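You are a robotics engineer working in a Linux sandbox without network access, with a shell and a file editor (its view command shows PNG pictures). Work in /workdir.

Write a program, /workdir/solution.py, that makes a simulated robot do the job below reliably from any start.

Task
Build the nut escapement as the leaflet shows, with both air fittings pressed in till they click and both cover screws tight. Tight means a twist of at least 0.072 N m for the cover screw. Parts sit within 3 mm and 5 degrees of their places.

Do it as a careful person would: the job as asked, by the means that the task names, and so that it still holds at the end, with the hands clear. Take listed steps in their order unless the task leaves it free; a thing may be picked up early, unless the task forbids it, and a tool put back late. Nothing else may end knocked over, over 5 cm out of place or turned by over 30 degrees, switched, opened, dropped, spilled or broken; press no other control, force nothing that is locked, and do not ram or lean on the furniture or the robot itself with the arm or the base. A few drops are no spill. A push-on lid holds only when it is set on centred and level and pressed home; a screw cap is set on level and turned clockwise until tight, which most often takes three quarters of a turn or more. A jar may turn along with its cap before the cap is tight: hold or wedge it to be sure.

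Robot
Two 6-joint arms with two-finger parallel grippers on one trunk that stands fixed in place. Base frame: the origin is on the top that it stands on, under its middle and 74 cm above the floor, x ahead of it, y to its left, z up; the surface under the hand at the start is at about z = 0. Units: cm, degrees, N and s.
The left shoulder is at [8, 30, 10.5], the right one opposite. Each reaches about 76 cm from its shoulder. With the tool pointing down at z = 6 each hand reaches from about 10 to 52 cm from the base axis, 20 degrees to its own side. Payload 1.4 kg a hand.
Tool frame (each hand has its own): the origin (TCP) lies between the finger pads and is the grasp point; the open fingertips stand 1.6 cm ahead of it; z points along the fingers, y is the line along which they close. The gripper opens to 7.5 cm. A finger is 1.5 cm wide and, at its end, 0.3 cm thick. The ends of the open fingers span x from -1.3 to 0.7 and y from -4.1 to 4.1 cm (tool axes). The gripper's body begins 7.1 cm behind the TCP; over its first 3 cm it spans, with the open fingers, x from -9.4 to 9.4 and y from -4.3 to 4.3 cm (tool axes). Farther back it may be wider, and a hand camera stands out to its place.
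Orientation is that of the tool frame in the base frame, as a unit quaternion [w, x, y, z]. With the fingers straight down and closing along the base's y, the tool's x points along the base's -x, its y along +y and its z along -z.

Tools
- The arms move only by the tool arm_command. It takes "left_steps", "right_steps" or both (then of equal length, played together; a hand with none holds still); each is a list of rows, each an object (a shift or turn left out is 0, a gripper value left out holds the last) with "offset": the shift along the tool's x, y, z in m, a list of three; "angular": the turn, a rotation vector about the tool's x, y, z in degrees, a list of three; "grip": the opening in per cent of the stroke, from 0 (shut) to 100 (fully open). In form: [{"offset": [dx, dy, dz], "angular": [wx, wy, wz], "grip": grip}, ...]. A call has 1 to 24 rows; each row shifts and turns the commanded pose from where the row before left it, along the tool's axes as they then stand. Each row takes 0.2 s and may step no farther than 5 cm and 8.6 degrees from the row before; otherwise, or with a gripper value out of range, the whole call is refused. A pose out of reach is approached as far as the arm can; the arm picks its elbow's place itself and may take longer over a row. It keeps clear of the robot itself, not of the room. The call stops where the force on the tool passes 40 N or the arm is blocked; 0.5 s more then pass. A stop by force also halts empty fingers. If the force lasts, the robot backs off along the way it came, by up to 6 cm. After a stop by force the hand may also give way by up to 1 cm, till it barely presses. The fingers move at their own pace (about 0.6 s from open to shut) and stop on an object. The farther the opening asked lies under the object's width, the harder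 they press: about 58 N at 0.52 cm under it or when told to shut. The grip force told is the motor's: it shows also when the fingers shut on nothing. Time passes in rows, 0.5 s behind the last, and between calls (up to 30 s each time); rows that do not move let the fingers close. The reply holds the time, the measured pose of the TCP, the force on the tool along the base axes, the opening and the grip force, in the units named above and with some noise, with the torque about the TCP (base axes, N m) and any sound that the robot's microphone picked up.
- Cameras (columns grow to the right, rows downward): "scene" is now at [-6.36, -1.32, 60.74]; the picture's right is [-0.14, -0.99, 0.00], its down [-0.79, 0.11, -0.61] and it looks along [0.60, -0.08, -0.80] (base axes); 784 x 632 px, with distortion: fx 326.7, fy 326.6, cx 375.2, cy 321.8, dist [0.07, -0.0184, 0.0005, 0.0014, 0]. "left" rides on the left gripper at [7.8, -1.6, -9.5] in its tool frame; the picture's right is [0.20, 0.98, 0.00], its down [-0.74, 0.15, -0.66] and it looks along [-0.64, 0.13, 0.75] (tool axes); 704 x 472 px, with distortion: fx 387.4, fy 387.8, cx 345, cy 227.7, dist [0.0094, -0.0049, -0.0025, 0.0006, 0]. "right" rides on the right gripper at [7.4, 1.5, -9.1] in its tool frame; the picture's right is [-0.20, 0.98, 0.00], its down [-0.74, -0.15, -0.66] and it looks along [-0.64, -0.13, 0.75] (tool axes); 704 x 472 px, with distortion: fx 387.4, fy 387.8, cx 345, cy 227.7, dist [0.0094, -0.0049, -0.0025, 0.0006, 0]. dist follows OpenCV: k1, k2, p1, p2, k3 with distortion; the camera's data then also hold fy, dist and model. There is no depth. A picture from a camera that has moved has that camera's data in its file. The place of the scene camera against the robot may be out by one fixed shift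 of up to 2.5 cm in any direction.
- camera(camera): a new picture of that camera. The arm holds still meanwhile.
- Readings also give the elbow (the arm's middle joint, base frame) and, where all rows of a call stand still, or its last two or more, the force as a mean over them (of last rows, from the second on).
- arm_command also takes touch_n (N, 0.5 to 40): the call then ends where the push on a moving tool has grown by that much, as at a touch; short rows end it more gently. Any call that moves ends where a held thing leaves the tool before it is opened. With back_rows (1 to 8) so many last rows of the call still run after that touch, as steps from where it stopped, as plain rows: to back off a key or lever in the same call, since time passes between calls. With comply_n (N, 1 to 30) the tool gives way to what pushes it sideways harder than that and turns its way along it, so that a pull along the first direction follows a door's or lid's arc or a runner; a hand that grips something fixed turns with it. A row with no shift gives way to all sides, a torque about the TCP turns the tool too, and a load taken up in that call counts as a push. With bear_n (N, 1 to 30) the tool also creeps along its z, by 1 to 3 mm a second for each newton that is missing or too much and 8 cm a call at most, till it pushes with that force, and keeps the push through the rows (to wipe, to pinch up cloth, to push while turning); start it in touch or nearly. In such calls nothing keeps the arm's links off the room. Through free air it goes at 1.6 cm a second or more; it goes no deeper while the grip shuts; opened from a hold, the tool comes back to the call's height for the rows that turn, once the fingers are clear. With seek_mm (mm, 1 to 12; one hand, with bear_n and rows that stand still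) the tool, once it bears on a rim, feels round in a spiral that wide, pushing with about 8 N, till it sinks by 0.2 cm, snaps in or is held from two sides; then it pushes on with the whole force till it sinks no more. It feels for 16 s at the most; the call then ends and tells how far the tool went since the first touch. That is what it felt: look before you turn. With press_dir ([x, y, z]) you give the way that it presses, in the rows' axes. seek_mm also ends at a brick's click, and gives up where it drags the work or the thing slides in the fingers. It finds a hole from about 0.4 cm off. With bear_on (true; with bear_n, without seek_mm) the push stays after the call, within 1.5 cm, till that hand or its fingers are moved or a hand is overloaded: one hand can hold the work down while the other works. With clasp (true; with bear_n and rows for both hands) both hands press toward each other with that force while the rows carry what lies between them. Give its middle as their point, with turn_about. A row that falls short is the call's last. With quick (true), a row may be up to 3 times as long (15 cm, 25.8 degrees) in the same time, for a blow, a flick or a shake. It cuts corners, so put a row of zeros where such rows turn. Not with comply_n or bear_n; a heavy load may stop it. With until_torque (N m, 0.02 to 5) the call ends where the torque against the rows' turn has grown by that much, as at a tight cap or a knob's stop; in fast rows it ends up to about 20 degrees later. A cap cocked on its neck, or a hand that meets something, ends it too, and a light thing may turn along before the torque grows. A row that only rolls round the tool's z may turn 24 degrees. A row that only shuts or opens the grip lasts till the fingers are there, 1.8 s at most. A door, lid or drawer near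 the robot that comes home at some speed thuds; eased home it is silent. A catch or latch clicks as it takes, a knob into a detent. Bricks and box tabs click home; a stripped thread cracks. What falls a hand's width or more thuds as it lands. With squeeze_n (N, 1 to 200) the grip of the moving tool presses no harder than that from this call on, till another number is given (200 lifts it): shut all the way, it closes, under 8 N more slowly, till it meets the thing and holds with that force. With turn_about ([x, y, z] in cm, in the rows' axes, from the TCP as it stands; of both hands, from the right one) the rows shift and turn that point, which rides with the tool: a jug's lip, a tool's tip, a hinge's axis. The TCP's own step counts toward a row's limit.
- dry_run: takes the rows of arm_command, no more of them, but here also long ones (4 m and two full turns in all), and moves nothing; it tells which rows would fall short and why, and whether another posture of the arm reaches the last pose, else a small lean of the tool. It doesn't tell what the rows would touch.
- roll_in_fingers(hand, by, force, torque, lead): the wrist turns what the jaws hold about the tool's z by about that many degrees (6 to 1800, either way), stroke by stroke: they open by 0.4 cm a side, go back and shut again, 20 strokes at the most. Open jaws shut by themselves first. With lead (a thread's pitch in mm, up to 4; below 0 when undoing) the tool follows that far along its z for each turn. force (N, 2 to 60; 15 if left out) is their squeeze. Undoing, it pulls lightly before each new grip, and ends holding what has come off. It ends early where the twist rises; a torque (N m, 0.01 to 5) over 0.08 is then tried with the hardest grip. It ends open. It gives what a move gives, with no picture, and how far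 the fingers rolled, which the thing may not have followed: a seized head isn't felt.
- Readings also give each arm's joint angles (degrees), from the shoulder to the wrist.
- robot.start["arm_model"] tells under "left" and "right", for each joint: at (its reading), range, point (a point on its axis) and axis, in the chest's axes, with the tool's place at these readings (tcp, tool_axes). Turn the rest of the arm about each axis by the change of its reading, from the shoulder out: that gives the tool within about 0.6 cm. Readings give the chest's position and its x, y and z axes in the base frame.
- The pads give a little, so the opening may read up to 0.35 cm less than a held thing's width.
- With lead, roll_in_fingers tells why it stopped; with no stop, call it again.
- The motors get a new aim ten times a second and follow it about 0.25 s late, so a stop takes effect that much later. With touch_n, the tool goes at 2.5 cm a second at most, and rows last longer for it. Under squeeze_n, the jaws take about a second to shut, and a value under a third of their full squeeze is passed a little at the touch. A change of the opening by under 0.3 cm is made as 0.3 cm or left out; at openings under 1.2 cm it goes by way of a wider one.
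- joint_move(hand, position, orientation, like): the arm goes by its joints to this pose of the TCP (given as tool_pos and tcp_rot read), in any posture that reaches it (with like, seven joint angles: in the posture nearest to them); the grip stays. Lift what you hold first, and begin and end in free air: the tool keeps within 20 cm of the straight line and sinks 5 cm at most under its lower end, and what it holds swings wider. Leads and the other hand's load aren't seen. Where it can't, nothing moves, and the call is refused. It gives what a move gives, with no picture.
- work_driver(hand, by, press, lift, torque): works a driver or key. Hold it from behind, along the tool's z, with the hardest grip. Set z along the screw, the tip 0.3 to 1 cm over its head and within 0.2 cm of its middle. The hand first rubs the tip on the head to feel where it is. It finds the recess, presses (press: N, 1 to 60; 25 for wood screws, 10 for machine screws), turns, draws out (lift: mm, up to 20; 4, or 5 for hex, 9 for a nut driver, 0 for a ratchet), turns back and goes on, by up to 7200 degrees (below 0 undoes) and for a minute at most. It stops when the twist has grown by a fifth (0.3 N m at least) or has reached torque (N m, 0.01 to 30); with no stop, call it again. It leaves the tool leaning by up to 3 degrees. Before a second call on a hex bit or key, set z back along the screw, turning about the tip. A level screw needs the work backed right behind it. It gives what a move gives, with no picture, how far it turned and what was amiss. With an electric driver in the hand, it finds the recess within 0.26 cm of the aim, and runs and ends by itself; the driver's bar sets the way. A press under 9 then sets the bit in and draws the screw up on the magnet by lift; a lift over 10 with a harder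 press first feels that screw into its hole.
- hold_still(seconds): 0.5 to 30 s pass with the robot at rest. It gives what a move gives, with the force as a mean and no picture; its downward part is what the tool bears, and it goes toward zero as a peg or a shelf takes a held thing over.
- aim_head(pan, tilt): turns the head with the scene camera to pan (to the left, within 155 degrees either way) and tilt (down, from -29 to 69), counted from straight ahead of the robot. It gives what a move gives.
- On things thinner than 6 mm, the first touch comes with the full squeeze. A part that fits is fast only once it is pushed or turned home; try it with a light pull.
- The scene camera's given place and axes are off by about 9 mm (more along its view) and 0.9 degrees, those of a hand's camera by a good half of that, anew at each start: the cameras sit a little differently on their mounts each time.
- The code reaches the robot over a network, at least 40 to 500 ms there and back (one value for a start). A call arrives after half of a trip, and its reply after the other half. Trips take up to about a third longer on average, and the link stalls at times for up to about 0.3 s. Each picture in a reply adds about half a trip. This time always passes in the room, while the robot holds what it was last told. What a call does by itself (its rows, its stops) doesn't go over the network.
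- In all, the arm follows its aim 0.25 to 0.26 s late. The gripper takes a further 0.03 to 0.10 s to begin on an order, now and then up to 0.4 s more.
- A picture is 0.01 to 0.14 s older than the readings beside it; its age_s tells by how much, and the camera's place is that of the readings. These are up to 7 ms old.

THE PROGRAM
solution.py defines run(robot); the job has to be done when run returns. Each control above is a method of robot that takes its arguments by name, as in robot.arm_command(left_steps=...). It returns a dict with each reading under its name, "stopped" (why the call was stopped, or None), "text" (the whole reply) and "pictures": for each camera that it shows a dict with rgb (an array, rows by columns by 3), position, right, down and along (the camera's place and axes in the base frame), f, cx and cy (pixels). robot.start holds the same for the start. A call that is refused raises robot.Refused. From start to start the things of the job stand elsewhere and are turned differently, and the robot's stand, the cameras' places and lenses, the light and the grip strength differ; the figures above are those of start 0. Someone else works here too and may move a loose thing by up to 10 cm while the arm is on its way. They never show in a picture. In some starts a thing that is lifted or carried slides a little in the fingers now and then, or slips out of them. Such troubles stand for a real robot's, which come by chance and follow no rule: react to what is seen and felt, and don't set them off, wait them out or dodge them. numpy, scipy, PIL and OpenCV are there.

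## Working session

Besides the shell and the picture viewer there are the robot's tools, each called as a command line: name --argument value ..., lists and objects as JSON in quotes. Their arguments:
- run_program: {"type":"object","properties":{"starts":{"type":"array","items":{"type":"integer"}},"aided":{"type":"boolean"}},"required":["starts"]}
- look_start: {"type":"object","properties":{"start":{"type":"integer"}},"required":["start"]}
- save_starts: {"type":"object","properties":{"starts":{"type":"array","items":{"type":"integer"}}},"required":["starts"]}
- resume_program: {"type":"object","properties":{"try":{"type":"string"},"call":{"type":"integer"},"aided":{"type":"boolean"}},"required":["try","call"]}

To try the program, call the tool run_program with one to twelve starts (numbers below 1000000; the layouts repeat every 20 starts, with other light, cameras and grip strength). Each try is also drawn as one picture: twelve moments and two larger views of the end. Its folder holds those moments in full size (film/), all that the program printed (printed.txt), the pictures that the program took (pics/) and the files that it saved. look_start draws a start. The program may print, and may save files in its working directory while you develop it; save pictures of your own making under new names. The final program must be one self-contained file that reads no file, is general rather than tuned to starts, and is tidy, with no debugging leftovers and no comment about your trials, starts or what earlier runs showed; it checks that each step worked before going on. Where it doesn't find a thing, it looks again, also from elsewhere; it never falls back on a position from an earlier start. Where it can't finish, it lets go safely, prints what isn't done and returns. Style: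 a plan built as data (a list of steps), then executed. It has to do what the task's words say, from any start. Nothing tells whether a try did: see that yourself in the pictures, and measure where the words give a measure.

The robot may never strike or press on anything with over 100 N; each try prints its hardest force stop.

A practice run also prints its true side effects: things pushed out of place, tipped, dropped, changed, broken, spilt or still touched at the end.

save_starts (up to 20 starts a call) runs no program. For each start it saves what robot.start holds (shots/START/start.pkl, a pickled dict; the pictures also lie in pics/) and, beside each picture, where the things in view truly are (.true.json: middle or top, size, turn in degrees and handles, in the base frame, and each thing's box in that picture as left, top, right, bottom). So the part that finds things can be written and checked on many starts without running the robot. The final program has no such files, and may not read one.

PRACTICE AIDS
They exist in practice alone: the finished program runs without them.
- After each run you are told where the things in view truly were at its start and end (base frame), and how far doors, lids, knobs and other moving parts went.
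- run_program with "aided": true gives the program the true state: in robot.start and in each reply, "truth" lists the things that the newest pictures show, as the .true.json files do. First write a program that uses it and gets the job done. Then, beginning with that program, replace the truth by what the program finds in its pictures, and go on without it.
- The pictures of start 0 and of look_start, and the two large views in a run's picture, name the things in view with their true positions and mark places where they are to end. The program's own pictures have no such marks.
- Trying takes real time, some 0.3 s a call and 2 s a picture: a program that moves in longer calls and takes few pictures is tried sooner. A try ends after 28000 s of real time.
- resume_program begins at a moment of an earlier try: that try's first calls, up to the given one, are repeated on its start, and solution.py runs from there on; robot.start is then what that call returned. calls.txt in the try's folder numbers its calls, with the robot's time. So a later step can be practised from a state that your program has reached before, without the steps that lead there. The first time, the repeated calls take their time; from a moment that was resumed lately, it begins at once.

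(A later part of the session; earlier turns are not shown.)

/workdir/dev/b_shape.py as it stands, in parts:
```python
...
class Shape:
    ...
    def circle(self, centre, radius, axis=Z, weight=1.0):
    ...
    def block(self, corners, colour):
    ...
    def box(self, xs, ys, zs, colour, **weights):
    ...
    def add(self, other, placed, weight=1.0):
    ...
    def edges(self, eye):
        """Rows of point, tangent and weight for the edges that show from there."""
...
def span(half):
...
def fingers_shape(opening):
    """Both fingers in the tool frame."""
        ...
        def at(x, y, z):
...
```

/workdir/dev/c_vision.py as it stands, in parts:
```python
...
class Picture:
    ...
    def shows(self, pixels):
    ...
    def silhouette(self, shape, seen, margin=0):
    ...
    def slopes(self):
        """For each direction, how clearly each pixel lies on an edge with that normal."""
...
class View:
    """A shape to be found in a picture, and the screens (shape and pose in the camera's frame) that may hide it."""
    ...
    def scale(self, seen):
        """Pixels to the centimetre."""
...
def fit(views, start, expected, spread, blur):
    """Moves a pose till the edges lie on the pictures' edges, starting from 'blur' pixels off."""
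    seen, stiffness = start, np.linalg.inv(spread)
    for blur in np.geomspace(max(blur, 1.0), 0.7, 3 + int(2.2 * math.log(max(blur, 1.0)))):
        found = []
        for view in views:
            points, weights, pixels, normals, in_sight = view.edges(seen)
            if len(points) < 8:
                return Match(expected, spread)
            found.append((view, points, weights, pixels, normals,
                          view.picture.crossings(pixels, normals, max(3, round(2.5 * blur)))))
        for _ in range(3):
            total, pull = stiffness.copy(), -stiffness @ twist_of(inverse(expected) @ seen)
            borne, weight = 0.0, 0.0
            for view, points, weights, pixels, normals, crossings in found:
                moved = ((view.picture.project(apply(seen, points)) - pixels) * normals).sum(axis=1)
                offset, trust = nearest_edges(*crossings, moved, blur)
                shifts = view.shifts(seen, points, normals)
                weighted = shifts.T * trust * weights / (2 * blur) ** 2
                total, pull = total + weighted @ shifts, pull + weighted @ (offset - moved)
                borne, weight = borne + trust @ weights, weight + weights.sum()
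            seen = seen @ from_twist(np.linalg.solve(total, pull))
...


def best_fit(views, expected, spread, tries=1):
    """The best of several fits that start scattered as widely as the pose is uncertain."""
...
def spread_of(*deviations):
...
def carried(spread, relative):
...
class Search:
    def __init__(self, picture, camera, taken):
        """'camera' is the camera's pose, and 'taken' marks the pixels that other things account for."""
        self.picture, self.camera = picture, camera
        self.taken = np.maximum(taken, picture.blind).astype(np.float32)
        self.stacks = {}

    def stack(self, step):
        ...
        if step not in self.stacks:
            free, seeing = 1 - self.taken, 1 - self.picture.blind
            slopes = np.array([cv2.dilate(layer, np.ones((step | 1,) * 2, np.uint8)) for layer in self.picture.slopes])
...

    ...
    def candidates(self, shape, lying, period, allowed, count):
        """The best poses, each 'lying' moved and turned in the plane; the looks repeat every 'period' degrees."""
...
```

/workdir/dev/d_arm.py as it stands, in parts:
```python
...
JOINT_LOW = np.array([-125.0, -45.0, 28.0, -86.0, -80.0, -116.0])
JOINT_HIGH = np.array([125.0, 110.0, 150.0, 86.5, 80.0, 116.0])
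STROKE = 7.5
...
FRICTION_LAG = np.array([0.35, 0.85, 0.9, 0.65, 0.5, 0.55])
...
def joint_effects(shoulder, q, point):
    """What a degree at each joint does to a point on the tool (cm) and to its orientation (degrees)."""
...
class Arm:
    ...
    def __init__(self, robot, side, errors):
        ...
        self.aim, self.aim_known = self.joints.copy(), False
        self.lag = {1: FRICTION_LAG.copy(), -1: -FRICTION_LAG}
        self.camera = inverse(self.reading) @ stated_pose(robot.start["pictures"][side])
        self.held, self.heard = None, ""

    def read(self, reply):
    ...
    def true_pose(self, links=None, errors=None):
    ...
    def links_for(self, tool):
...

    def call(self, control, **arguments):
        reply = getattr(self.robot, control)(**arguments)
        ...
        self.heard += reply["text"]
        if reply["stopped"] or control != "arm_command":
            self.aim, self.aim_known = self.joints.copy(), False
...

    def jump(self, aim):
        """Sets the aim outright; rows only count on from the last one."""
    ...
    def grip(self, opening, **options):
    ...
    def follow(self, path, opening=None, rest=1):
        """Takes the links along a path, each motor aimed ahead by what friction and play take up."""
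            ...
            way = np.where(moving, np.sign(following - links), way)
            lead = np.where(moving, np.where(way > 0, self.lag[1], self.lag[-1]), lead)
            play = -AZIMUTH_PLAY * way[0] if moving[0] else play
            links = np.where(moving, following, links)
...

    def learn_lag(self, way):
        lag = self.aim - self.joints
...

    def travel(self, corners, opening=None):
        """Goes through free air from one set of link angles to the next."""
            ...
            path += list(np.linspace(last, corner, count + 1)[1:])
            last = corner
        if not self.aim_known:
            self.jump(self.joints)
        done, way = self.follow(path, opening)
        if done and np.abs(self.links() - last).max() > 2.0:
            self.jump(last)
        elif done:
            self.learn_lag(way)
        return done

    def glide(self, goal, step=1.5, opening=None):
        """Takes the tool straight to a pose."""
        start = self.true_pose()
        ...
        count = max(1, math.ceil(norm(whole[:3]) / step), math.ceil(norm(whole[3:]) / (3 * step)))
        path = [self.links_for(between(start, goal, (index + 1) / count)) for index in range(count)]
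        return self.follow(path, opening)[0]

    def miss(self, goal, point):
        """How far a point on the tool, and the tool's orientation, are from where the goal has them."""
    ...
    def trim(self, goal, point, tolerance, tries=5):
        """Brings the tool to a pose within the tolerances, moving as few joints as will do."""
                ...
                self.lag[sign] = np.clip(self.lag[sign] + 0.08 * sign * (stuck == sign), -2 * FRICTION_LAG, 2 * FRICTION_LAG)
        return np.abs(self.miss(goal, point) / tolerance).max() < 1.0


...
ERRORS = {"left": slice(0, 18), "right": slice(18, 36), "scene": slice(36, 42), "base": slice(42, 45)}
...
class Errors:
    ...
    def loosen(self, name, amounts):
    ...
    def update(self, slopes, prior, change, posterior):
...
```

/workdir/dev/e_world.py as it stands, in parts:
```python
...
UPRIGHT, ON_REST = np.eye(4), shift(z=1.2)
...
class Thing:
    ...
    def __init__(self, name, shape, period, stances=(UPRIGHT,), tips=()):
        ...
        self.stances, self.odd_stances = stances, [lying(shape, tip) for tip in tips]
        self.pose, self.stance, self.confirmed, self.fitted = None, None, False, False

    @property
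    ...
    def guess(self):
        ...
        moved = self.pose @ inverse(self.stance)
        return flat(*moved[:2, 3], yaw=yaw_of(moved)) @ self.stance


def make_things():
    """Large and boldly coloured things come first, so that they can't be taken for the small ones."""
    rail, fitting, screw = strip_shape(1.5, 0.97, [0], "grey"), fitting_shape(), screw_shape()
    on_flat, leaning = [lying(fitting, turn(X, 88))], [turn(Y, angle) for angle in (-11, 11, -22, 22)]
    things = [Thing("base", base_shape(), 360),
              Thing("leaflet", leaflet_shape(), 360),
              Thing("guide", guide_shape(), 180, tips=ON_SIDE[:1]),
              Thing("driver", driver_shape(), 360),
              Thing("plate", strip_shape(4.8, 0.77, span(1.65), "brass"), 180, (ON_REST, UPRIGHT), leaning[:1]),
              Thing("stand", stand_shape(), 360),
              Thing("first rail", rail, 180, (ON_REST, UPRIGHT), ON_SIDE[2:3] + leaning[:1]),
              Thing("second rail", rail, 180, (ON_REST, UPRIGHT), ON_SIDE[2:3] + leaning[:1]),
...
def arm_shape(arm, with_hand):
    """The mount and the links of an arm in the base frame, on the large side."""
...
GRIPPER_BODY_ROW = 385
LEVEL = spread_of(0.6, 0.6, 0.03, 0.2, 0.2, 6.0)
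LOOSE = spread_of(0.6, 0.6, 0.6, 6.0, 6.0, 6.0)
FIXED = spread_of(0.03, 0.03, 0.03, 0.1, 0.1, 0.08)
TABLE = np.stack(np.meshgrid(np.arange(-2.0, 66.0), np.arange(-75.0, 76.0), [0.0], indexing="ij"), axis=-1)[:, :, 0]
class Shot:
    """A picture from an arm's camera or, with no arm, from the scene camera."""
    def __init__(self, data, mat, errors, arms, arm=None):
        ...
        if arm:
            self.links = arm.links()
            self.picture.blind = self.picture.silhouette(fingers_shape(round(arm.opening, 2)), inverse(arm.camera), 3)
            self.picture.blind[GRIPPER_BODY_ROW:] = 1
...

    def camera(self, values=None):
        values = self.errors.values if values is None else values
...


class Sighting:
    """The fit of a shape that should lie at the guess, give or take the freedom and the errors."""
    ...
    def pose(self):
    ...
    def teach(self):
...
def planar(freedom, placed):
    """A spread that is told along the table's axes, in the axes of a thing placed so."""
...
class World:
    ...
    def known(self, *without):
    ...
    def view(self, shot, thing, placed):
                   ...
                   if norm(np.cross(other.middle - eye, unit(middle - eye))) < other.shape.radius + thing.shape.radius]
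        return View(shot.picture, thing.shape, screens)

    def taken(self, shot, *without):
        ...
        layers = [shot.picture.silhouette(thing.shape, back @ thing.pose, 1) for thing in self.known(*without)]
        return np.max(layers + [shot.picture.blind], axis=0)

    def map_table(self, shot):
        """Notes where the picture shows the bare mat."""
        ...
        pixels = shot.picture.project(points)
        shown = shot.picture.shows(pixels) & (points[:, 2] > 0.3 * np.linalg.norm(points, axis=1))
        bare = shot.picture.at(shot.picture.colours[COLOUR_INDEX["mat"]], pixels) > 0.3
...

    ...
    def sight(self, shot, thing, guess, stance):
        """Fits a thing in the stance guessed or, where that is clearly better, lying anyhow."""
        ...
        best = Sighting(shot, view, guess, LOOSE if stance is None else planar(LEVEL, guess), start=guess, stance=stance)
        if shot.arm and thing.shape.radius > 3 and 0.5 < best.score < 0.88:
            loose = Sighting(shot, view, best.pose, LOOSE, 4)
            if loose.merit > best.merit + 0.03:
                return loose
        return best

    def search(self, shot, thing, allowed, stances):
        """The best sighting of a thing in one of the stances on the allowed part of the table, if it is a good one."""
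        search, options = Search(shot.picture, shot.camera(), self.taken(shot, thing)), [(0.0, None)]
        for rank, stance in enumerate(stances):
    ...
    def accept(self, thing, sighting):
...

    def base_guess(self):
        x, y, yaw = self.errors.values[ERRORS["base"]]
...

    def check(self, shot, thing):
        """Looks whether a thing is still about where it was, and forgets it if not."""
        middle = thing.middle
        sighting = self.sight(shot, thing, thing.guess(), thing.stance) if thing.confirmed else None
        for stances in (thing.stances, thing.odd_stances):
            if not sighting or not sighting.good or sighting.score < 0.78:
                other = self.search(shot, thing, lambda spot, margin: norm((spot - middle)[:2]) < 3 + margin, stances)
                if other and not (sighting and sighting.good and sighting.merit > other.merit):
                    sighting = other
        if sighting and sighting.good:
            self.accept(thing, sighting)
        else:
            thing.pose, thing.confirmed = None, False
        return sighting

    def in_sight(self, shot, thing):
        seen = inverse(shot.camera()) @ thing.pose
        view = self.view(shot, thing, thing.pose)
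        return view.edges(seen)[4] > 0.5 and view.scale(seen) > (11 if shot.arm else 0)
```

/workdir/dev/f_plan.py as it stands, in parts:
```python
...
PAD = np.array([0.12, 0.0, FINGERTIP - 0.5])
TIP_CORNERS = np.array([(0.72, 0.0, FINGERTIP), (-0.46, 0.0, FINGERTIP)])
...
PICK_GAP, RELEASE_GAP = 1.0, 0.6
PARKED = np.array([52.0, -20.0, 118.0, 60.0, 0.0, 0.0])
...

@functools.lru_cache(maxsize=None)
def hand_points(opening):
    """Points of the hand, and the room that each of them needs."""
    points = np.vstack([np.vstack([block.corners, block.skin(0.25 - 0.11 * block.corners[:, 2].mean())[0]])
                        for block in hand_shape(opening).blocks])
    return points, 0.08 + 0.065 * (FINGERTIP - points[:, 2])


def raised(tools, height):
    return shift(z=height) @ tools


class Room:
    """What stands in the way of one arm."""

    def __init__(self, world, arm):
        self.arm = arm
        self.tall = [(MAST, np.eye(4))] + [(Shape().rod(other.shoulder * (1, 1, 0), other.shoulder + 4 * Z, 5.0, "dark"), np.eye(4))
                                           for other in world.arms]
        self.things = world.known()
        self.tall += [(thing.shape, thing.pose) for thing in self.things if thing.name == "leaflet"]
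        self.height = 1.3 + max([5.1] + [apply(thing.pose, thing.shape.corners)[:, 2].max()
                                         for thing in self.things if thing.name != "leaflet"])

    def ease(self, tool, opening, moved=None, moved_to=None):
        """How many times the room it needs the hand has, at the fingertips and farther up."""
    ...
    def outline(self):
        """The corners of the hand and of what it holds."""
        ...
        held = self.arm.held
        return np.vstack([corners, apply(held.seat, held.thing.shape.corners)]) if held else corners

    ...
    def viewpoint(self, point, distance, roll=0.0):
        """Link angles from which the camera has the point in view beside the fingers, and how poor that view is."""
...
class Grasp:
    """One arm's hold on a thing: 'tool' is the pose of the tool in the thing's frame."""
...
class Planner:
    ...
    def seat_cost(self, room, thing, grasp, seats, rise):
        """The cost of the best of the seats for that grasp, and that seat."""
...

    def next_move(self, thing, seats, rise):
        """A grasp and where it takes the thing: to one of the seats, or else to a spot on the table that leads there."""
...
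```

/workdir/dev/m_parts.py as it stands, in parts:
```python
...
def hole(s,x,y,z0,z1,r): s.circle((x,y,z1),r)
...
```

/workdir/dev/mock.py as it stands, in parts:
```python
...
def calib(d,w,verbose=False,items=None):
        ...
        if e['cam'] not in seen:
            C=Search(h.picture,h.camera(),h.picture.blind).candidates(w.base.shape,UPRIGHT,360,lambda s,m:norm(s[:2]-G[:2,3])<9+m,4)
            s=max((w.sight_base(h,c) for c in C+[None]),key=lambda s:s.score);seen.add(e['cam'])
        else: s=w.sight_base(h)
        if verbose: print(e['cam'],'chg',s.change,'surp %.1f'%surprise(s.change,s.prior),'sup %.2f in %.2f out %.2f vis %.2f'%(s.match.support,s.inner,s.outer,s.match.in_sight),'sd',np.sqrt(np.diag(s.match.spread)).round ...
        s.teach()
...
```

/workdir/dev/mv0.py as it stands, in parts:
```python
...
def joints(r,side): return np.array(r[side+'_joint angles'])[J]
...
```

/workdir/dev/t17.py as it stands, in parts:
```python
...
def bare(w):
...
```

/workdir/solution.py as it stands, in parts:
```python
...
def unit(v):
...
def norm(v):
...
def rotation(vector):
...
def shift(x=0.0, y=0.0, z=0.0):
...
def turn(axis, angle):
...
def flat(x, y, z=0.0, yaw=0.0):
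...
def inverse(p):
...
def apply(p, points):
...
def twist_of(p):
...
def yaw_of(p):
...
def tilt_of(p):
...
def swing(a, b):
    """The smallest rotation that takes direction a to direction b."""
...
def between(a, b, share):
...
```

```bash
cd /workdir/dev; python3 - <<'E'
t=open('d_arm.py').read()
t=t.replace('''        self.lag = {1: FRICTION_LAG.copy(), -1: -FRICTION_LAG}
''','''        self.lag = np.c_[np.zeros(6), FRICTION_LAG]
        self.lag_spread = np.array([np.diag([0.3, 0.25 * friction]) ** 2 for friction in FRICTION_LAG])
''')
t=t.replace('''    def call(self, control''','''    def links_near(self, tool):
        """Link angles for that place of the TCP, with the tool leaning outward as far as the wrist needs it."""
        sideways = np.cross(unit((tool[:3, 3] - self.shoulder) * (1, 1, 0)), Z)
        for _ in range(8):
            links = self.links_for(tool)
            excess = max(links[3] - JOINT_HIGH[3], JOINT_LOW[2] - links[2]) + 1.5
            if excess < 0.3:
                break
            tool = pose(tool[:3, 3], rotation(sideways * min(0.4 * excess, 6.0)) @ tool[:3, :3])
        return np.clip(links, JOINT_LOW, JOINT_HIGH)

    def call(self, control''')
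t=t.replace('''            lead = np.where(moving, np.where(way > 0, self.lag[1], self.lag[-1]), lead)
''','''            lead = np.where(moving, self.lag[:, 0] + way * self.lag[:, 1], lead)
''')
a=t.index('    def learn_lag');b=t.index('    def travel')
t=t[:a]+'''    def learn_lag(self, way, noise):
        """Each joint rests short of its aim by a sag under load plus or minus its friction; both are filtered."""
        self.lag_spread += np.diag([0.5 * noise, 0.1 * noise]) ** 2
        for joint in np.flatnonzero(way):
            row, spread = np.array([1.0, way[joint]]), self.lag_spread[joint]
            gain = spread @ row / (row @ spread @ row + noise ** 2)
            self.lag[joint] += gain * np.clip(self.aim[joint] - self.joints[joint] - row @ self.lag[joint], -1.5, 1.5)
            self.lag_spread[joint] = spread - np.outer(gain, row @ spread)
        self.lag[:, 1] = np.clip(self.lag[:, 1], 0.4 * FRICTION_LAG, 2.0 * FRICTION_LAG)

    def change_load(self):
        self.lag[:, 0] = 0.0
        self.lag_spread[:, 0, 0] += 0.6 ** 2

'''+t[b:]
t=t.replace('''            last = corner
        if not self.aim_known:
            self.jump(self.joints)
        done, way = self.follow(path, opening)
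        if done and np.abs(self.links() - last).max() > 2.0:
            self.jump(last)
        elif done:
            self.learn_lag(way)
        return done
''','''            last = corner
        if not self.aim_known:
            self.jump(self.joints)
        done, way = self.follow(path, opening)
        if done and np.abs(self.links() - last).max() > 3.5:
            self.jump(last)
        elif done:
            self.learn_lag(way, 0.25)
        return done
''')
t=t.replace('''    def glide(self, goal, step=1.5, opening=None):
        """Takes the tool straight to a pose."""''','''    def glide(self, goal, step=1.5, opening=None, free=True):
        """Takes the tool straight to a pose; 'free' tells that it touches nothing there."""''')
t=t.replace('''        path = [self.links_for(between(start, goal, (index + 1) / count)) for index in range(count)]
        return self.follow(path, opening)[0]
''','''        path = [self.links_near(between(start, goal, (index + 1) / count)) for index in range(count)]
        done, way = self.follow(path, opening)
        if done and free:
            self.learn_lag(way, 0.15)
        return done
''')
a=t.index('            self.learn_lag(way)\n            stuck');b=t.index('        return np.abs(self.miss(goal, point) / tol')
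t=t[:a]+'''            self.learn_lag(way, 0.08)
            stuck = (np.abs(step) > 0.03) & (way == 0) & (np.abs(self.joints - before) < 0.4 * np.abs(step))
            self.lag += 0.05 * stuck[:, None] * np.c_[np.sign(step), np.ones(6)]
'''+t[b:]
open('d_arm.py','w').write(t)

t=open('b_shape.py').read()
a=t.index('@functools.lru_cache(maxsize=None)\ndef hand_shape')
t=t[:a]+'''@functools.lru_cache(maxsize=None)
def jaws_shape(opening):
    """The fingers up to the gripper's body, a little on the large side."""
    shape = Shape()
    for side in (1, -1):
        tip = [(0.72, -0.03, 1.3), (-0.46, -0.03, 1.3), (0.72, 0.28, 1.3), (-0.46, 0.28, 1.3)]
        waist = [(0.88, 0.0, -1.5), (0.85, 0.7, -1.5), (-2.95, 0.0, -1.5), (-2.95, 0.7, -1.5)]
        root = [(1.1, 0.1, -6.6), (1.0, 2.15, -5.0), (1.0, 2.15, -6.6), (-6.2, 0.1, -4.9), (-6.0, 1.9, -5.0),
                (-9.4, 0.1, -6.4), (-9.4, 1.5, -6.6)]
        for corners in (tip + waist, waist + root):
            shape.block([(x, side * (opening / 2 + y), z) for x, y, z in corners], "dark")
    return shape


@functools.lru_cache(maxsize=None)
def hand_shape(opening):
    """The whole gripper with its camera."""
    shape = Shape().add(jaws_shape(opening), np.eye(4))
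    shape.box((-9.4, 1.0), span(4.6), (-10.0, -6.6), "dark", weight=0)
    shape.box((-8.0, -0.8), span(3.6), (-19.0, -10.0), "dark", weight=0)
    camera = [(9.7, -8.1), (11.3, -9.9), (8.0, -13.5), (5.9, -11.0), (0.0, -14.0), (0.0, -16.0)]
    for corners in (camera[:4], camera[2:]):
        shape.block([(x, y, z) for x, z in corners for y in span(4.0)], "dark")
    return shape
'''
open('b_shape.py','w').write(t)

t=open('c_vision.py').read()
t=t.replace('''    def __init__(self, picture, camera, taken):
        """'camera' is the camera's pose, and 'taken' marks the pixels that other things account for."""
        self.picture, self.camera = picture, camera
        self.taken = np.maximum(taken, picture.blind).astype(np.float32)
''','''    def __init__(self, picture, camera, taken, blind):
        """'camera' is the camera's pose; 'taken' marks the pixels of other things and 'blind' those of the robot."""
        self.picture, self.camera, self.blind = picture, camera, blind
        self.taken = np.maximum(taken, blind).astype(np.float32)
''').replace("1 - self.taken, 1 - self.picture.blind","1 - self.taken, 1 - self.blind")
open('c_vision.py','w').write(t)

t=open('e_world.py').read()
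a=t.index('        if arm:\n            self.links');b=t.index('    def camera(self')
t=t[:a]+'''        self.screens = []
        if arm:
            self.links, self.picture.blind[GRIPPER_BODY_ROW:] = arm.links(), 1
            self.screens.append((jaws_shape(round(arm.opening, 2)), inverse(arm.camera)))
            if arm.held:
                self.screens.append((arm.held.thing.shape, inverse(arm.camera) @ arm.held.pose))
        for other in arms:
            self.picture.blind |= self.picture.silhouette(arm_shape(other, other is not arm), inverse(self.camera()), 2)
        self.blind = np.max([self.picture.blind] + [self.picture.silhouette(*screen, 2) for screen in self.screens], axis=0)
        self.slopes = errors.slopes(self.camera)

'''+t[b:]
t=t.replace("return View(shot.picture, thing.shape, screens)","return View(shot.picture, thing.shape, shot.screens + screens)")
t=t.replace("layers + [shot.picture.blind]","layers + [shot.blind]")
t=t.replace("shown = shot.picture.shows(pixels) & (points","shown = shot.picture.shows(pixels) & (shot.picture.at(shot.blind, pixels) == 0) & (points")
t=t.replace("self.taken(shot, thing)), [(0.0","self.taken(shot, thing), shot.blind), [(0.0")
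t=t.replace('''        if shot.arm and thing.shape.radius > 3 and 0.5 < best.score < 0.88:
            loose = Sighting(shot, view, best.pose, LOOSE, 4)
            if loose.merit > best.merit + 0.03:
                return loose
        return best
''','''        if shot.arm and thing.shape.radius > 3 and best.score > 0.5 and (best.score < 0.88 or stance is None):
            loose = Sighting(shot, view, best.pose, LOOSE, 4)
            best = loose if loose.merit > best.merit + 0.03 or stance is None else best
        for level in thing.stances if best.stance is None else ():
            moved = best.pose @ inverse(level)
            if abs(moved[2, 3]) < 0.4 and tilt_of(moved) < 3.5:
                guess = flat(*moved[:2, 3], yaw=yaw_of(moved)) @ level
                return Sighting(shot, view, guess, planar(LEVEL, guess), start=best.pose, stance=level)
        return best
''')
open('e_world.py','w').write(t)
t=open('f_plan.py').read()
t=t.replace("held.seat","held.pose")
open('f_plan.py','w').write(t)
t=open('mock.py').read()
t=t.replace("h.camera(),h.picture.blind)","h.camera(),h.blind,h.blind)")
open('mock.py','w').write(t)
E
cat > g_work.py <<'E'
from f_plan import *


# ---------------------------------------------------------------------------
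# Looking, picking up and putting down
# ---------------------------------------------------------------------------

class Setback(Exception):
    """Something didn't work out, and the step has to be tried again."""


class Held:
    """A thing in the fingers; 'pose' is told in the tool frame."""

    FIRM = spread_of(0.08, 0.03, 0.06, 0.5, 1.5, 0.5)
    SLID = spread_of(0.5, 0.04, 0.4, 0.8, 10.0, 0.8)

    def __init__(self, thing, grip, held_pose):
        self.thing, self.grip, self.pose, self.settled = thing, grip, held_pose, held_pose

    def measure(self, shot):
        view, back = View(shot.picture, self.thing.shape, shot.screens[:1]), inverse(shot.arm.camera)
        from_pads = shift(*-PAD) @ self.settled
        match = best_fit([view], back @ self.settled, carried(self.FIRM, from_pads))
        if match.support < 0.88:
            slid = best_fit([view], back @ self.settled, carried(self.SLID, from_pads), 10)
            if slid.support > max(match.support + 0.07, 0.6):
                match, self.settled = slid, shot.arm.camera @ slid.seen
        self.pose = shot.arm.camera @ match.seen
        shot.screens[1] = (self.thing.shape, match.seen)
        return view, match


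class Worker:
    def __init__(self, robot):
        self.robot, self.world = robot, World(robot)
        self.planner, self.arms = Planner(self.world), self.world.arms

    def look(self, arm=None):
        name = arm.side if arm else "scene"
        reply = self.robot.camera(camera=name)
        for each in self.arms:
            each.read(reply)
        return Shot(reply["pictures"][name], self.world.mats[name], self.world.errors, self.arms, arm)

    def insist(self, arm, done):
        if arm.held and arm.opening < arm.held.grip.width - 0.55:
            raise Setback(f"the {arm.held.thing.name} slipped out of the fingers")
        if not done:
            raise Setback(f"the {arm.side} arm was stopped")

    def rise(self, arm, opening=None):
        """Lifts the hand straight up till it is over all things."""
        room, here = Room(self.world, arm), arm.true_pose()
        height = room.height - apply(here, room.outline())[:, 2].min()
        if height > 0.5:
            self.insist(arm, arm.glide(raised(here, min(height, 3.0)), 1.0))
            if height > 3.5:
                self.insist(arm, arm.travel([room.hover(arm.true_pose())], opening))

    def go(self, arm, links, opening=None):
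        """Takes the hand over all things to a hovering pose, with the other arm out of the way."""
        for each in sorted(self.arms, key=lambda each: each is arm):
            goal = links if each is arm else PARKED * (each.outward, 1, 1, 1, 1, 1)
            if np.abs(each.links() - goal).max() > 3.0:
                self.rise(each)
                way = Room(self.world, each).way(each.links(), goal)
                self.insist(each, each.travel(way, opening if each is arm else None))

    def park(self):
        self.go(self.arms[0], PARKED)

    def look_at(self, point, distance, arms=None, roll=0.0):
        """A picture of that point by the arm that has the best view of it, or None."""
        options = [(*Room(self.world, arm).viewpoint(point, distance, roll), arm) for arm in arms or self.arms]
        links, _, arm = min(options, key=lambda option: option[1])
        if links is None:
            return None
        self.go(arm, links, STROKE)
        if arm.opening < STROKE - 0.2:
            arm.grip(STROKE)
        return self.look(arm)

    # -- Getting to know the robot and the table ------------------------------

    def calibrate_camera(self, arm):
        """Finds where the hand's camera truly sits from how it sees the fingers."""
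        views, expected = [], inverse(arm.camera)
        poses = [(0, 5, 95, 60, 0, 0), PARKED, (30, 0, 100, 55, 0, 40), PARKED]
        for links, opening in zip(poses, (STROKE, 2.5, 5.0, 1.5)):
            self.insist(arm, arm.travel([np.multiply(links, (arm.outward, 1, 1, 1, 1, 1))], opening))
            views.append(View(self.look(arm).picture, fingers_shape(round(arm.opening, 2))))
            if links is PARKED:
                match = best_fit(views, expected, carried(spread_of(0.35, 0.35, 0.9, 0.6, 0.6, 0.6), expected), 12)
                if match.support > 0.75:
                    break
        if match.support < 0.55:
            raise Setback(f"the {arm.side} camera doesn't show the fingers")
        arm.camera = inverse(match.seen)

    def scene_shots(self):
        """Pictures of the table with the arms out of the way: as the head stands, then turned aside."""
        self.park()
        for pan in (None, 30.0, -30.0):
            if pan is not None:
                self.robot.aim_head(pan=pan, tilt=55.0)
            shot = self.look()
            self.world.map_table(shot)
            yield shot

    def find_base(self):
        world = self.world
        world.base.pose = None
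        for shot in self.scene_shots():
            sighting = world.search(shot, world.base, world.on_table, [UPRIGHT])
            if sighting and sighting.score > 0.8:
                world.anchor_base(sighting)
                leaflet = world.things["leaflet"]
                world.find(shot, [leaflet])
                for arm, roll in itertools.product(self.arms, (-70, 70)):
                    near = self.look_at(world.base.middle, 23.0, [arm], roll)
                    if near:
                        world.locate_base(near)
                leaflet.pose = None
                return shot
        raise Setback("the base is nowhere to be seen")

    def survey(self):
        for arm in self.arms:
            self.calibrate_camera(arm)
        self.world.find(self.find_base(), self.world.missing())
        self.sweep(self.world.missing(), 4)

    def sweep(self, wanted, most):
        """Takes the hands' cameras to the least known parts of the table till the wanted things have turned up."""
        for point in self.world.blank_spots()[:most]:
            if all(thing.pose is not None for thing in wanted):
                break
            shot = self.look_at(point, 28.0)
            if shot:
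                self.world.review(shot)

    def find(self, thing):
        """Makes sure that the thing's place is known."""
        world = self.world
        if thing.pose is None and thing.last_spot is not None:
            for roll in (0, 70):
                shot = thing.pose is None and self.look_at(thing.last_spot, 26.0, roll=roll)
                if shot:
                    world.review(shot, thing)
        if thing.pose is None:
            for other in world.known(world.base):
                other.pose = other.pose if other.confirmed or other.fitted else None
            for shot in self.scene_shots():
                world.find(shot, world.missing(), thing)
                if thing.pose is not None:
                    break
        self.sweep([thing], 12)
        if thing.pose is None:
            raise Setback(f"the {thing.name} is nowhere to be seen")

    # -- Picking up -----------------------------------------------------------

    def take(self, thing, seats, rise):
        """Looks at the thing from close by and picks it up. Returns the spot for it on the table, if it needs one."""
        grasp = None
        for _ in range(5):
            self.find(thing)
            planned, before = grasp, thing.pose
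            grasp, spot, final = self.planner.next_move(thing, seats, rise)
            if grasp is None and not thing.confirmed:
                shot = self.look_at(thing.middle, 20.0)
                if shot:
                    self.world.review(shot, thing)
                continue
            if grasp is None:
                raise Setback(f"no grasp fits the {thing.name} where it lies")
            arm = grasp.arm
            hover = Room(self.world, arm).hover(thing.guess() @ grasp.tool)
            if planned and thing.confirmed and planned.arm is arm and np.abs(hover - arm.links())[:5].max() < 15:
                self.go(arm, hover, STROKE)
                self.close_on(thing, grasp)
                return None if final else spot
            self.go(arm, hover, STROKE)
            self.world.review(self.look(arm), thing)
        raise Setback(f"the {thing.name} doesn't stay put")

    def close_on(self, thing, grasp):
        arm, world = grasp.arm, self.world
        goal = thing.guess() @ grasp.tool
        opening = min(grasp.grip.width + PICK_GAP, STROKE)
        if Room(world, arm).ease(goal, opening)[0] < 1.0:
            opening = grasp.grip.width + RELEASE_GAP
        above = apply(thing.pose, thing.shape.corners)[:, 2].max() + 0.8 - apply(goal, TIP_CORNERS)[:, 2].min()
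        self.insist(arm, arm.glide(raised(goal, above), opening=min(opening + 1.5, STROKE)))
        world.check(self.look(arm), thing)
        if thing.pose is None or norm(thing.pose[:3, 3] - (goal @ inverse(grasp.tool))[:3, 3]) > 1.0:
            raise Setback(f"the {thing.name} has moved")
        placed = thing.nearest_turn(goal @ inverse(grasp.tool))
        goal = placed @ grasp.tool
        self.insist(arm, arm.glide(raised(goal, above - 0.4), opening=opening))
        arm.trim(raised(goal, above - 0.4), PAD, np.array([0.1, 0.1, 0.3, 1.5, 1.5, 1.5]), 3)
        self.insist(arm, arm.glide(raised(goal, 0.05), 0.6))
        arm.trim(goal, PAD, np.array([0.08, 0.08, 0.06, 1.2, 1.2, 1.2]), 4)
        before = inverse(arm.true_pose()) @ placed
        arm.grip(0.0)
        arm.grip(0.0)
        if not -0.5 < arm.opening - grasp.grip.width < 0.25:
            raise Setback(f"the fingers missed the {thing.name}")
        point, axis = apply(before, grasp.grip.point), before[:3, :3] @ grasp.grip.axis
        squared = shift(point[0], 0, point[2]) @ pose(matrix=swing(axis, np.sign(axis[1]) * Y)) @ shift(*-point) @ before
        arm.held = Held(thing, grasp.grip, squared)
        thing.forget()
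        arm.change_load()

    # -- Putting down ---------------------------------------------------------

    def carry(self, arm, placed):
        """Brings the held thing to that pose, which is in free air."""
        goal = placed @ inverse(arm.held.pose)
        self.rise(arm)
        try:
            self.go(arm, Room(self.world, arm).hover(goal))
            self.insist(arm, arm.glide(goal))
        finally:
            arm.held.thing.last_spot = arm.true_pose()[:3, 3] * (1, 1, 0)

    def let_go(self, arm):
        held = arm.held
        held.thing.pose, held.thing.stance = arm.true_pose() @ held.pose, None
        arm.held = None
        arm.grip(min(held.grip.width + RELEASE_GAP, STROKE))
        arm.change_load()
        self.rise(arm)

    def set_down(self, arm, spot):
        thing = arm.held.thing
        self.carry(arm, raised(spot, 1.5))
        shot = self.look(arm)
        arm.held.measure(shot)
        goal = spot @ inverse(arm.held.pose)
        self.insist(arm, arm.glide(raised(goal, 0.3), 0.7))
        self.insist(arm, arm.glide(raised(goal, -0.2), 0.3, free=False))
        self.let_go(arm)
        thing.pose, thing.stance, thing.confirmed = spot, thing.stance_of(spot), False

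    def fetch(self, step):
        """Picks the thing up, by way of the table if need be, in a grasp that can take it to its seat."""
        thing = self.world.things[step.thing]
        for _ in range(4):
            spot = self.take(thing, self.seats(step), step.entry + 0.8)
            arm = next(arm for arm in self.arms if arm.held)
            if spot is None:
                return arm
            self.set_down(arm, spot)
        raise Setback(f"no grasp takes the {thing.name} to its seat")

    def seats(self, step):
        """The poses in which the thing is in its place."""
        world, period = self.world, self.world.things[step.thing].period
        host = world.base.pose @ world.things[step.host].on_base if step.host else world.base.pose
        return np.array([host @ flat(*step.seat, yaw) for yaw in range(0, 360, period if period > 60 else 15)])

    def sight_seat(self, arm, step, index):
        """Measures the held thing and its seat in one picture."""
        shot = self.look(arm)
        arm.held.measure(shot)
        if not self.world.locate_base(shot):
            raise Setback("the base isn't where it was")
        if step.host:
            self.world.locate_fitted(shot, self.world.things[step.host])
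        return self.seats(step)[index]

    def height_over(self, arm, seat):
        return (arm.true_pose() @ arm.held.pose)[2, 3] - seat[2, 3]

    def enter(self, arm, step):
        """Starts the held thing onto its pins or into its hole. Returns its seat."""
        held, seats = arm.held, self.seats(step)
        grasp = Grasp(arm, held.grip, inverse(held.pose), 0.0)
        seat = self.planner.seat_cost(Room(self.world, arm), held.thing, grasp, seats, step.entry + 0.8)[1]
        index = int(np.abs(seats - seat).sum(axis=(1, 2)).argmin())
        self.carry(arm, raised(seat, step.entry + 1.0))
        tolerance = np.array([step.slack, step.slack, 0.12, 0.8, 0.8, math.degrees(step.slack / held.thing.shape.radius) + 0.1])
        for attempt, (along, across) in enumerate(PECKS):
            for look in range(3 if attempt % 4 == 0 else 1):
                if attempt % 4 == 0:
                    seat = self.sight_seat(arm, step, index)
                tool = seat @ inverse(held.pose)
                sideways = unit(tool[:3, 1] * (1, 1, 0))
                aside = 2 * step.slack * (along * np.cross(sideways, Z) + across * sideways) + self.world.base.pose[:3, :3] @ step.aside
                meeting = arm.links_for(shift(*aside) @ raised(tool, step.entry - 0.05))
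                point = held.pose[:3, 3]
                sinking = -np.eye(6)[1] / joint_effects(arm.shoulder, meeting, apply(tool, point))[2, 1]
                ready = arm.true_pose(meeting - 0.35 * sinking)
                far = norm(arm.miss(ready, point)[:3])
                if far > 0.4:
                    self.insist(arm, arm.glide(raised(ready, 0.08), 0.5))
                arm.trim(ready, point, tolerance, 6)
                self.insist(arm, True)
                if look and far < 0.2:
                    break
            start = arm.links()
            depth = min(0.6, step.entry + 0.1)
            self.insist(arm, arm.follow([start + sinking * drop for drop in np.linspace(0.15, 0.3 + depth, 5)], rest=2)[0])
            if self.height_over(arm, seat) < step.entry - 0.5 * depth:
                return seat
            self.insist(arm, arm.follow([start], rest=2)[0])
        raise Setback(f"the {step.thing} doesn't go in")

    def lower(self, arm, seat, slack=0.15):
        """Takes the held thing down to its seat, rocking it where it binds."""
        goal = seat @ inverse(arm.held.pose)
        self.insist(arm, arm.glide(raised(goal, -0.12), 0.35, free=False))
        for push in (0.4, 0.9, 1.5):
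            if self.height_over(arm, seat) < slack:
                return True
            middle = arm.links_near(raised(goal, -push))
            rocking = [middle + (0, 0, 0, 1.5 * math.cos(angle), 1.5 * math.sin(angle), 0) for angle in np.arange(12) * np.pi / 3]
            self.insist(arm, arm.follow(rocking + [middle])[0])
        return self.height_over(arm, seat) < slack

    def confirm(self, arm, step):
        """Lets go and looks whether the thing sits in its place."""
        thing = arm.held.thing
        self.let_go(arm)
        arm.grip(STROKE)
        shot = self.look(arm)
        self.world.locate_base(shot)
        if not self.world.sits(shot, thing, self.seats(step)):
            raise Setback(f"the {step.thing} doesn't sit in its place")

    # -- The steps --------------------------------------------------------------

    def put_on(self, step):
        arm = self.fetch(step)
        self.lower(arm, self.enter(arm, step))
        self.confirm(arm, step)

    def slide_in(self, step):
        """Lowers the thing into its channel a little off the stop, and then brings it up against that."""
        arm = self.fetch(step)
        seat = self.enter(arm, step)
        aside = shift(*self.world.base.pose[:3, :3] @ step.aside)
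        self.lower(arm, raised(aside @ seat, 0.4))
        arm.trim(raised(seat, 0.2) @ inverse(arm.held.pose), arm.held.pose[:3, 3], np.array([0.04, 0.04, 0.12, 1, 1, 1]), 3)
        self.lower(arm, seat)
        self.confirm(arm, step)

    def recover(self):
        """After a setback: sets down what is held, and gets the hands clear."""
        for arm in self.arms:
            if arm.held and arm.opening < arm.held.grip.width - 0.55:
                arm.held.thing.last_spot = arm.true_pose()[:3, 3] * (1, 1, 0)
                arm.held = None
                arm.change_load()
            if arm.held:
                self.let_go(arm)
            arm.grip(min(arm.opening + 0.8, STROKE))
            self.rise(arm)


PECKS = [(0, 0), (0, 0), (1, 0), (-1, 0), (0, 0), (0, 1), (0, -1), (2, 0), (-2, 0), (1, 1), (-1, -1), (1, -1), (-1, 1)]
E
python3 - <<'E'
t=open('/workdir/dev/e_world.py').read()
t=t.replace('''        self.pose, self.stance, self.confirmed, self.fitted = None, None, False, False
''','''        self.pose, self.stance, self.last_spot, self.on_base, self.confirmed = None, None, None, None, False

    @property
    def fitted(self):
        return self.on_base is not None
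''')
t=t.replace('''        return flat(*moved[:2, 3], yaw=yaw_of(moved)) @ self.stance
''','''        return flat(*moved[:2, 3], yaw=yaw_of(moved)) @ self.stance

    def stance_of(self, placed):
        return min([*self.stances, *self.odd_stances, UPRIGHT], key=lambda stance: norm(stance[2] - placed[2]))

    def nearest_turn(self, other):
        """Of the poses that are as good as its own, the one most like the other."""
        turns = [self.pose @ turn(Z, angle) for angle in range(0, 360, self.period if self.period > 60 else 1)]
        return max(turns, key=lambda turned: np.trace(turned[:3, :3].T @ other[:3, :3]))

    def forget(self):
        self.last_spot = self.middle if self.pose is not None else self.last_spot
        self.pose, self.on_base, self.confirmed = None, None, False
''')
a=t.index('    def base_guess')
t=t[:a]+'''    def check(self, shot, thing):
        """Looks whether a thing is still about where it was, and forgets it if not."""
        middle = thing.middle
        sighting = self.sight(shot, thing, thing.guess(), thing.stance) if thing.confirmed else None
        for stances in (thing.stances, thing.odd_stances):
            if not sighting or not sighting.good or sighting.score < 0.76:
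                other = self.search(shot, thing, lambda spot, margin: norm((spot - middle)[:2]) < 3 + margin, stances)
                if other and not (sighting and sighting.good and sighting.merit > other.merit):
                    sighting = other
        if sighting and sighting.good:
            self.accept(thing, sighting)
        else:
            thing.forget()

    def in_sight(self, shot, thing):
        seen = inverse(shot.camera()) @ thing.pose
        view = self.view(shot, thing, thing.pose)
        return view.scale(seen) > 11 and view.edges(seen)[4] > 0.5

    def missing(self):
        held = [arm.held.thing for arm in self.arms if arm.held]
        return [thing for thing in self.things.values() if thing.pose is None and thing not in held]

    def find(self, shot, things, wanted=None):
        """Searches the picture for these things; for the wanted one also in its rare stances."""
        for thing in things:
            if thing.name.endswith("screw") and thing is not wanted:
                continue
            sighting = self.search(shot, thing, self.on_table, thing.stances)
            if not sighting and thing is wanted:
                sighting = self.search(shot, thing, self.on_table, thing.odd_stances)
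            if sighting:
                self.accept(thing, sighting)

    def review(self, shot, wanted=None):
        """Brings what is known of the loose things up to date with a hand camera's picture."""
        for thing in self.known(self.base, self.things["leaflet"]):
            if not thing.fitted and (thing is wanted or self.in_sight(shot, thing)):
                self.check(shot, thing)
        self.find(shot, self.missing(), wanted)
        self.map_table(shot)

    def blank_spots(self):
        """Points to look at: those with the most table about them that is neither bare nor known come first."""
        blank = ~self.bare
        for thing in self.known():
            blank &= np.linalg.norm(TABLE - thing.middle, axis=2) > thing.shape.radius + 1
        spots = [np.array([x, self.base.middle[1] + y, 0.0]) for x in (16, 32, 47) for y in (-36, -18, 0, 18, 36)]
        return sorted(spots, key=lambda spot: -(blank & (np.abs(TABLE - spot).max(axis=2) < 9)).sum())

    # -- The base and what is on it -------------------------------------------

    def anchor_base(self, sighting):
        self.base_anchor = flat(*sighting.pose[:2, 3], yaw=yaw_of(sighting.pose))
        self.errors.values[ERRORS["base"]] = 0.0
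        self.errors.loosen("base", (4.0, 4.0, 5.0))
        self.take_base(self.sight_base(sighting.shot, sighting.pose))

    def base_guess(self):
        x, y, yaw = self.errors.values[ERRORS["base"]]
        return self.base_anchor @ flat(x, y, yaw=yaw)

    def sight_base(self, shot, start=None):
        guess = self.base_guess()
        return Sighting(shot, self.view(shot, self.base, guess), guess, FIXED, 1, start, is_base=True)

    def take_base(self, sighting):
        sighting.teach()
        self.base.pose = sighting.pose if sighting.shot.arm else self.base_guess()
        for thing in self.known():
            thing.pose = self.base.pose @ thing.on_base if thing.fitted else thing.pose

    def locate_base(self, shot):
        sighting = self.sight_base(shot)
        if sighting.match.support < 0.72 or norm(sighting.change[:3]) > 0.8:
            middle, search = self.base.middle, Search(shot.picture, shot.camera(), shot.blind, shot.blind)
            starts = search.candidates(self.base.shape, UPRIGHT, 360, lambda spot, margin: norm(spot - middle) < 9 + margin, 4)
            sighting = max([sighting] + [self.sight_base(shot, start) for start in starts], key=lambda each: each.merit)
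        if sighting.match.support > 0.55:
            self.take_base(sighting)
        return sighting.match.support > 0.55

    def locate_fitted(self, shot, thing):
        """Measures where within its play a fitted thing lies."""
        view = self.view(shot, thing, thing.pose)
        match = best_fit([view], inverse(shot.camera()) @ thing.pose, spread_of(0.04, 0.04, 0.02, 0.1, 0.1, 0.5))
        if match.support > 0.6:
            thing.pose = shot.camera() @ match.seen
            thing.on_base = inverse(self.base.pose) @ thing.pose

    def sits(self, shot, thing, seats):
        """Whether the picture shows the thing in one of the seats; if so it counts as fitted."""
        seat = max(seats, key=lambda each: np.trace(each[:3, :3].T @ thing.pose[:3, :3]))
        view, back = self.view(shot, thing, seat), inverse(shot.camera())
        snug, loose = (best_fit([view], back @ seat, spread, tries) for spread, tries in
                       ((spread_of(0.05, 0.05, 0.03, 0.3, 0.3, 0.6 if thing.period > 60 else 20), 3),
                        (spread_of(0.2, 0.2, 0.6, 4.0, 4.0, 4.0 if thing.period > 60 else 20), 8)))
        fits = snug.support > max(loose.support - 0.1, 0.55) and norm(twist_of(inverse(back @ seat) @ snug.seen)[:3]) < 0.22
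        thing.pose, thing.stance, thing.confirmed = shot.camera() @ (snug if fits else loose).seen, None, True
        if fits:
            thing.on_base = inverse(self.base.pose) @ thing.pose
        return fits
'''
open('/workdir/dev/e_world.py','w').write(t)
E
cat > h_run.py <<'E'
from g_work import *


# ---------------------------------------------------------------------------
# The plan
# ---------------------------------------------------------------------------

class Step:
    """'seat' is the thing's place on its host (the base, if none is named), and 'entry' how far above that it first
    meets pins or a hole. 'slack' is how exactly it is to be aimed, and 'aside' how far off the seat."""

    def __init__(self, skill, thing, seat, entry, slack, host=None, aside=(0, 0, 0)):
        self.skill, self.thing, self.seat, self.entry, self.slack = skill, thing, seat, entry, slack
        self.host, self.aside = host, np.array(aside, float)


PLAN = [Step(Worker.put_on, "plate", (-2.75, -3.25, 1.8), 2.5, 0.05),
        Step(Worker.put_on, "first rail", (-2.75, -4.9, 2.6), 1.7, 0.05),
        Step(Worker.put_on, "second rail", (-2.75, -1.6, 2.6), 1.7, 0.05),
        Step(Worker.put_on, "guide", (6.8, -2.45, 1.8), 1.4, 0.05),
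        Step(Worker.slide_in, "shuttle", (4.5, -2.0, 1.8), 1.8, 0.035, aside=(0.02, 0.15, 0)),
        Step(Worker.put_on, "cylinder", (4.5, 4.75, 1.8), 1.2, 0.05),
        Step(Worker.put_on, "cover", (-2.75, -3.25, 3.6), 0.85, 0.05, aside=(-0.06, 0, 0)),
        Step(Worker.put_on, "sensor", (2.6, 0, 0.1), 1.7, 0.035, host="cover")]
ATTEMPTS = 2


def carry_out(worker, step):
    for _ in range(ATTEMPTS):
        try:
            step.skill(worker, step)
            return True
        except Setback as setback:
            print(f"Setback: {setback}.")
            worker.recover()
    return False


def run(robot):
    worker = Worker(robot)
    worker.survey()
    for index, step in enumerate(PLAN):
        if not carry_out(worker, step):
            print("Not done: " + ", ".join(later.thing for later in PLAN[index:]) + ".")
            break
    worker.park()
E
cat > x_debug.py <<'E'
import pickle,time,traceback,warnings
np.set_printoptions(suppress=True,linewidth=220,precision=2)
LOG=open('log.txt','w');DBG={'n':0,'items':[],'shot':None,'w':None}
def log(*a):
    w=DBG['w'];t=max(x.reply['time'] for x in w.arms) if w else 0
    print('%6.1f #%d'%(t,DBG['n']),*a,file=LOG,flush=True)
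def _flush():
    sh=DBG['shot']
    if sh is None: return
    im=cv2.resize(sh.picture.rgb[:,:,::-1],None,fx=2,fy=2,interpolation=cv2.INTER_CUBIC)
    for k,(view,T) in enumerate(DBG['items']):
        for u in view.edges(T)[2]:
            c=(u+.5)*2-.5;cv2.circle(im,(int(c[0]*16),int(c[1]*16)),12,[(0,255,0),(255,0,255),(0,255,255),(255,255,0)][k%4],-1,cv2.LINE_AA,4)
    if sh.arm: im=cv2.rotate(im,cv2.ROTATE_180)
    cv2.putText(im,str(DBG['n']),(5,28),0,1,(0,255,255),2);cv2.imwrite('o%03d.jpg'%DBG['n'],im,[1,88]);DBG['items']=[];DBG['shot']=None
def wrapm(cls,name,before=None,after=None):
    f=getattr(cls,name)
    def g(self,*a,**k):
        if before: before(self,*a,**k)
        r=f(self,*a,**k)
        if after: after(r,self,*a,**k)
        return r
    setattr(cls,name,g)
def _state(w):
    return dict(values=w.errors.values.copy(),spread=w.errors.spread.copy(),anchor=w.base_anchor,mats=w.mats,bare=w.bare.copy(),
        things={n:(t.pose,t.stance,t.on_base,t.confirmed,t.last_spot) for n,t in w.things.items()},
        arms=[(a.joints.copy(),a.play,a.opening,a.camera,a.held and (a.held.thing.name,a.held.pose,a.held.settled,a.held.grip.__dict__),a.shoulder) for a in w.arms])
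def _look(r,self,arm=None):
    _flush();DBG['n']+=1;DBG['shot']=r;p=r.picture
    d=dict(rgb=cv2.imencode('.png',p.rgb)[1],f=p.focal[0],fy=p.focal[1],cx=p.centre[0],cy=p.centre[1],dist=p.lens,position=r.stated[:3,3],right=r.stated[:3,0],down=r.stated[:3,1],along=r.stated[:3,2])
    pickle.dump(dict(pic=d,cam=arm.side if arm else 'scene',state=_state(self.world)),open('s%03d.pkl'%DBG['n'],'wb'))
wrapm(Worker,'look',after=_look)
def fs(s): return 'sup %.2f in %.2f out %.2f vis %.2f'%(s.match.support,s.inner,s.outer,s.match.in_sight)
def _acc(r,self,th,s):
    if s.shot is DBG['shot']: DBG['items'].append((s.view,s.match.seen))
    log('  seen',th.name,th.middle,'yaw %.0f tilt %.0f'%(yaw_of(th.pose),tilt_of(th.pose)),fs(s),'loose'*(s.stance is None))
wrapm(World,'accept',after=_acc)
def _base(r,self,s):
    DBG['items'].append((s.view,s.match.seen));log('  base',s.change,fs(s),'n',s.match.count,'sd',np.sqrt(np.diag(s.match.spread))[:3].round(3).tolist())
wrapm(World,'take_base',after=_base)
wrapm(Thing,'forget',before=lambda self:log('  forget',self.name))
def _meas(r,self,shot):
    DBG['items'].append((r[0],r[1].seen));o=DBG.setdefault(id(self),self.settled);c=shift(*-PAD)
    log('  held',self.thing.name,twist_of(c@self.pose@inverse(c@o)),'sup %.2f n %d'%(r[1].support,r[1].count),'open',shot.arm.opening)
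wrapm(Held,'measure',after=_meas)
def _sits(r,self,shot,th,seats):
    T=inverse(shot.camera())@th.pose;v=self.view(shot,th,th.pose);DBG['items'].append((v,T));seat=max(seats,key=lambda e:np.trace(e[:3,:3].T@th.pose[:3,:3]))
    log('SITS',th.name,r,twist_of(inverse(seat)@th.pose),'sup %.2f'%fit([v],T,T,FIXED*.01,1).support)
wrapm(World,'sits',after=_sits)
def _fitted(r,self,shot,th):
    DBG['items'].append((self.view(shot,th,th.pose),inverse(shot.camera())@th.pose));log('  host',th.name,twist_of(th.on_base))
wrapm(World,'locate_fitted',after=_fitted)
def _call(r,self,control,**k):
    DBG['calls']=DBG.get('calls',0)+1
    if r['stopped'] or control not in('arm_command',) or 'heard' in r['text'].lower() or 'sound' in r['text'].lower():
        log('  CALL',control,r['stopped'],'|',[l for l in r['text'].split('\n') if not l.startswith(('left_','right_','chest','head pan','time'))])
wrapm(Arm,'call',after=_call)
wrapm(Arm,'trim',before=lambda self,*a:DBG.update(c0=DBG.get('calls',0)),after=lambda r,self,g,p,t,n=5:log('  trim',bool(r),DBG['calls']-DBG['c0'],self.miss(g,p),'bias',self.lag[:,0],'fr',self.lag[:,1]))
wrapm(Worker,'height_over',after=lambda r,self,arm,seat:log('  height %.2f'%r,'off',twist_of(inverse(seat)@arm.true_pose()@arm.held.pose),'lag',arm.aim-arm.joints,'F',arm.force))
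def _nm(r,self,th,*a): log('  plan',th.name,r[0] and (r[0].arm.side,r[0].grip.point,'tilt %.0f'%tilt_of(th.pose@r[0].tool@turn(X,180)),r[0].arm.links_for(th.pose@r[0].tool).round()),r[2],None if r[2] else r[1][:3,3])
wrapm(Planner,'next_move',after=_nm)
for _n in('put_on','slide_in','close_on','set_down','enter','let_go','recover','sweep','press_in','screw_in'):
    if hasattr(Worker,_n): wrapm(Worker,_n,before=lambda self,*a,_n=_n,**k:log(_n.upper()))
wrapm(Worker,'close_on',after=lambda r,self,th,g:log('  closed',g.arm.opening,g.grip.width))
wrapm(Worker,'__init__',after=lambda r,self,robot:DBG.update(w=self.world))
wrapm(Setback,'__init__',before=lambda self,m:log('SETBACK',m))
_run=run
def run(robot):
    t0=time.process_time()
    try: _run(robot)
    except Exception: log(traceback.format_exc());print(traceback.format_exc()[-600:])
    _flush();w=DBG['w'];print('fitted',sum(t.fitted for t in w.things.values()),'pics',DBG['n'],'cpu %.0f'%(time.process_time()-t0))
E
python3 build.py a_geom b_shape c_vision d_arm e_world f_plan g_work h_run x_debug; cd /workdir/tmp; python3 -c "
import sys;sys.path.insert(0,'..');import solution"; python3 -m pyflakes ../solution.py 2>&1 | head
```

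```text
python3.13: No module named pyflakes
```

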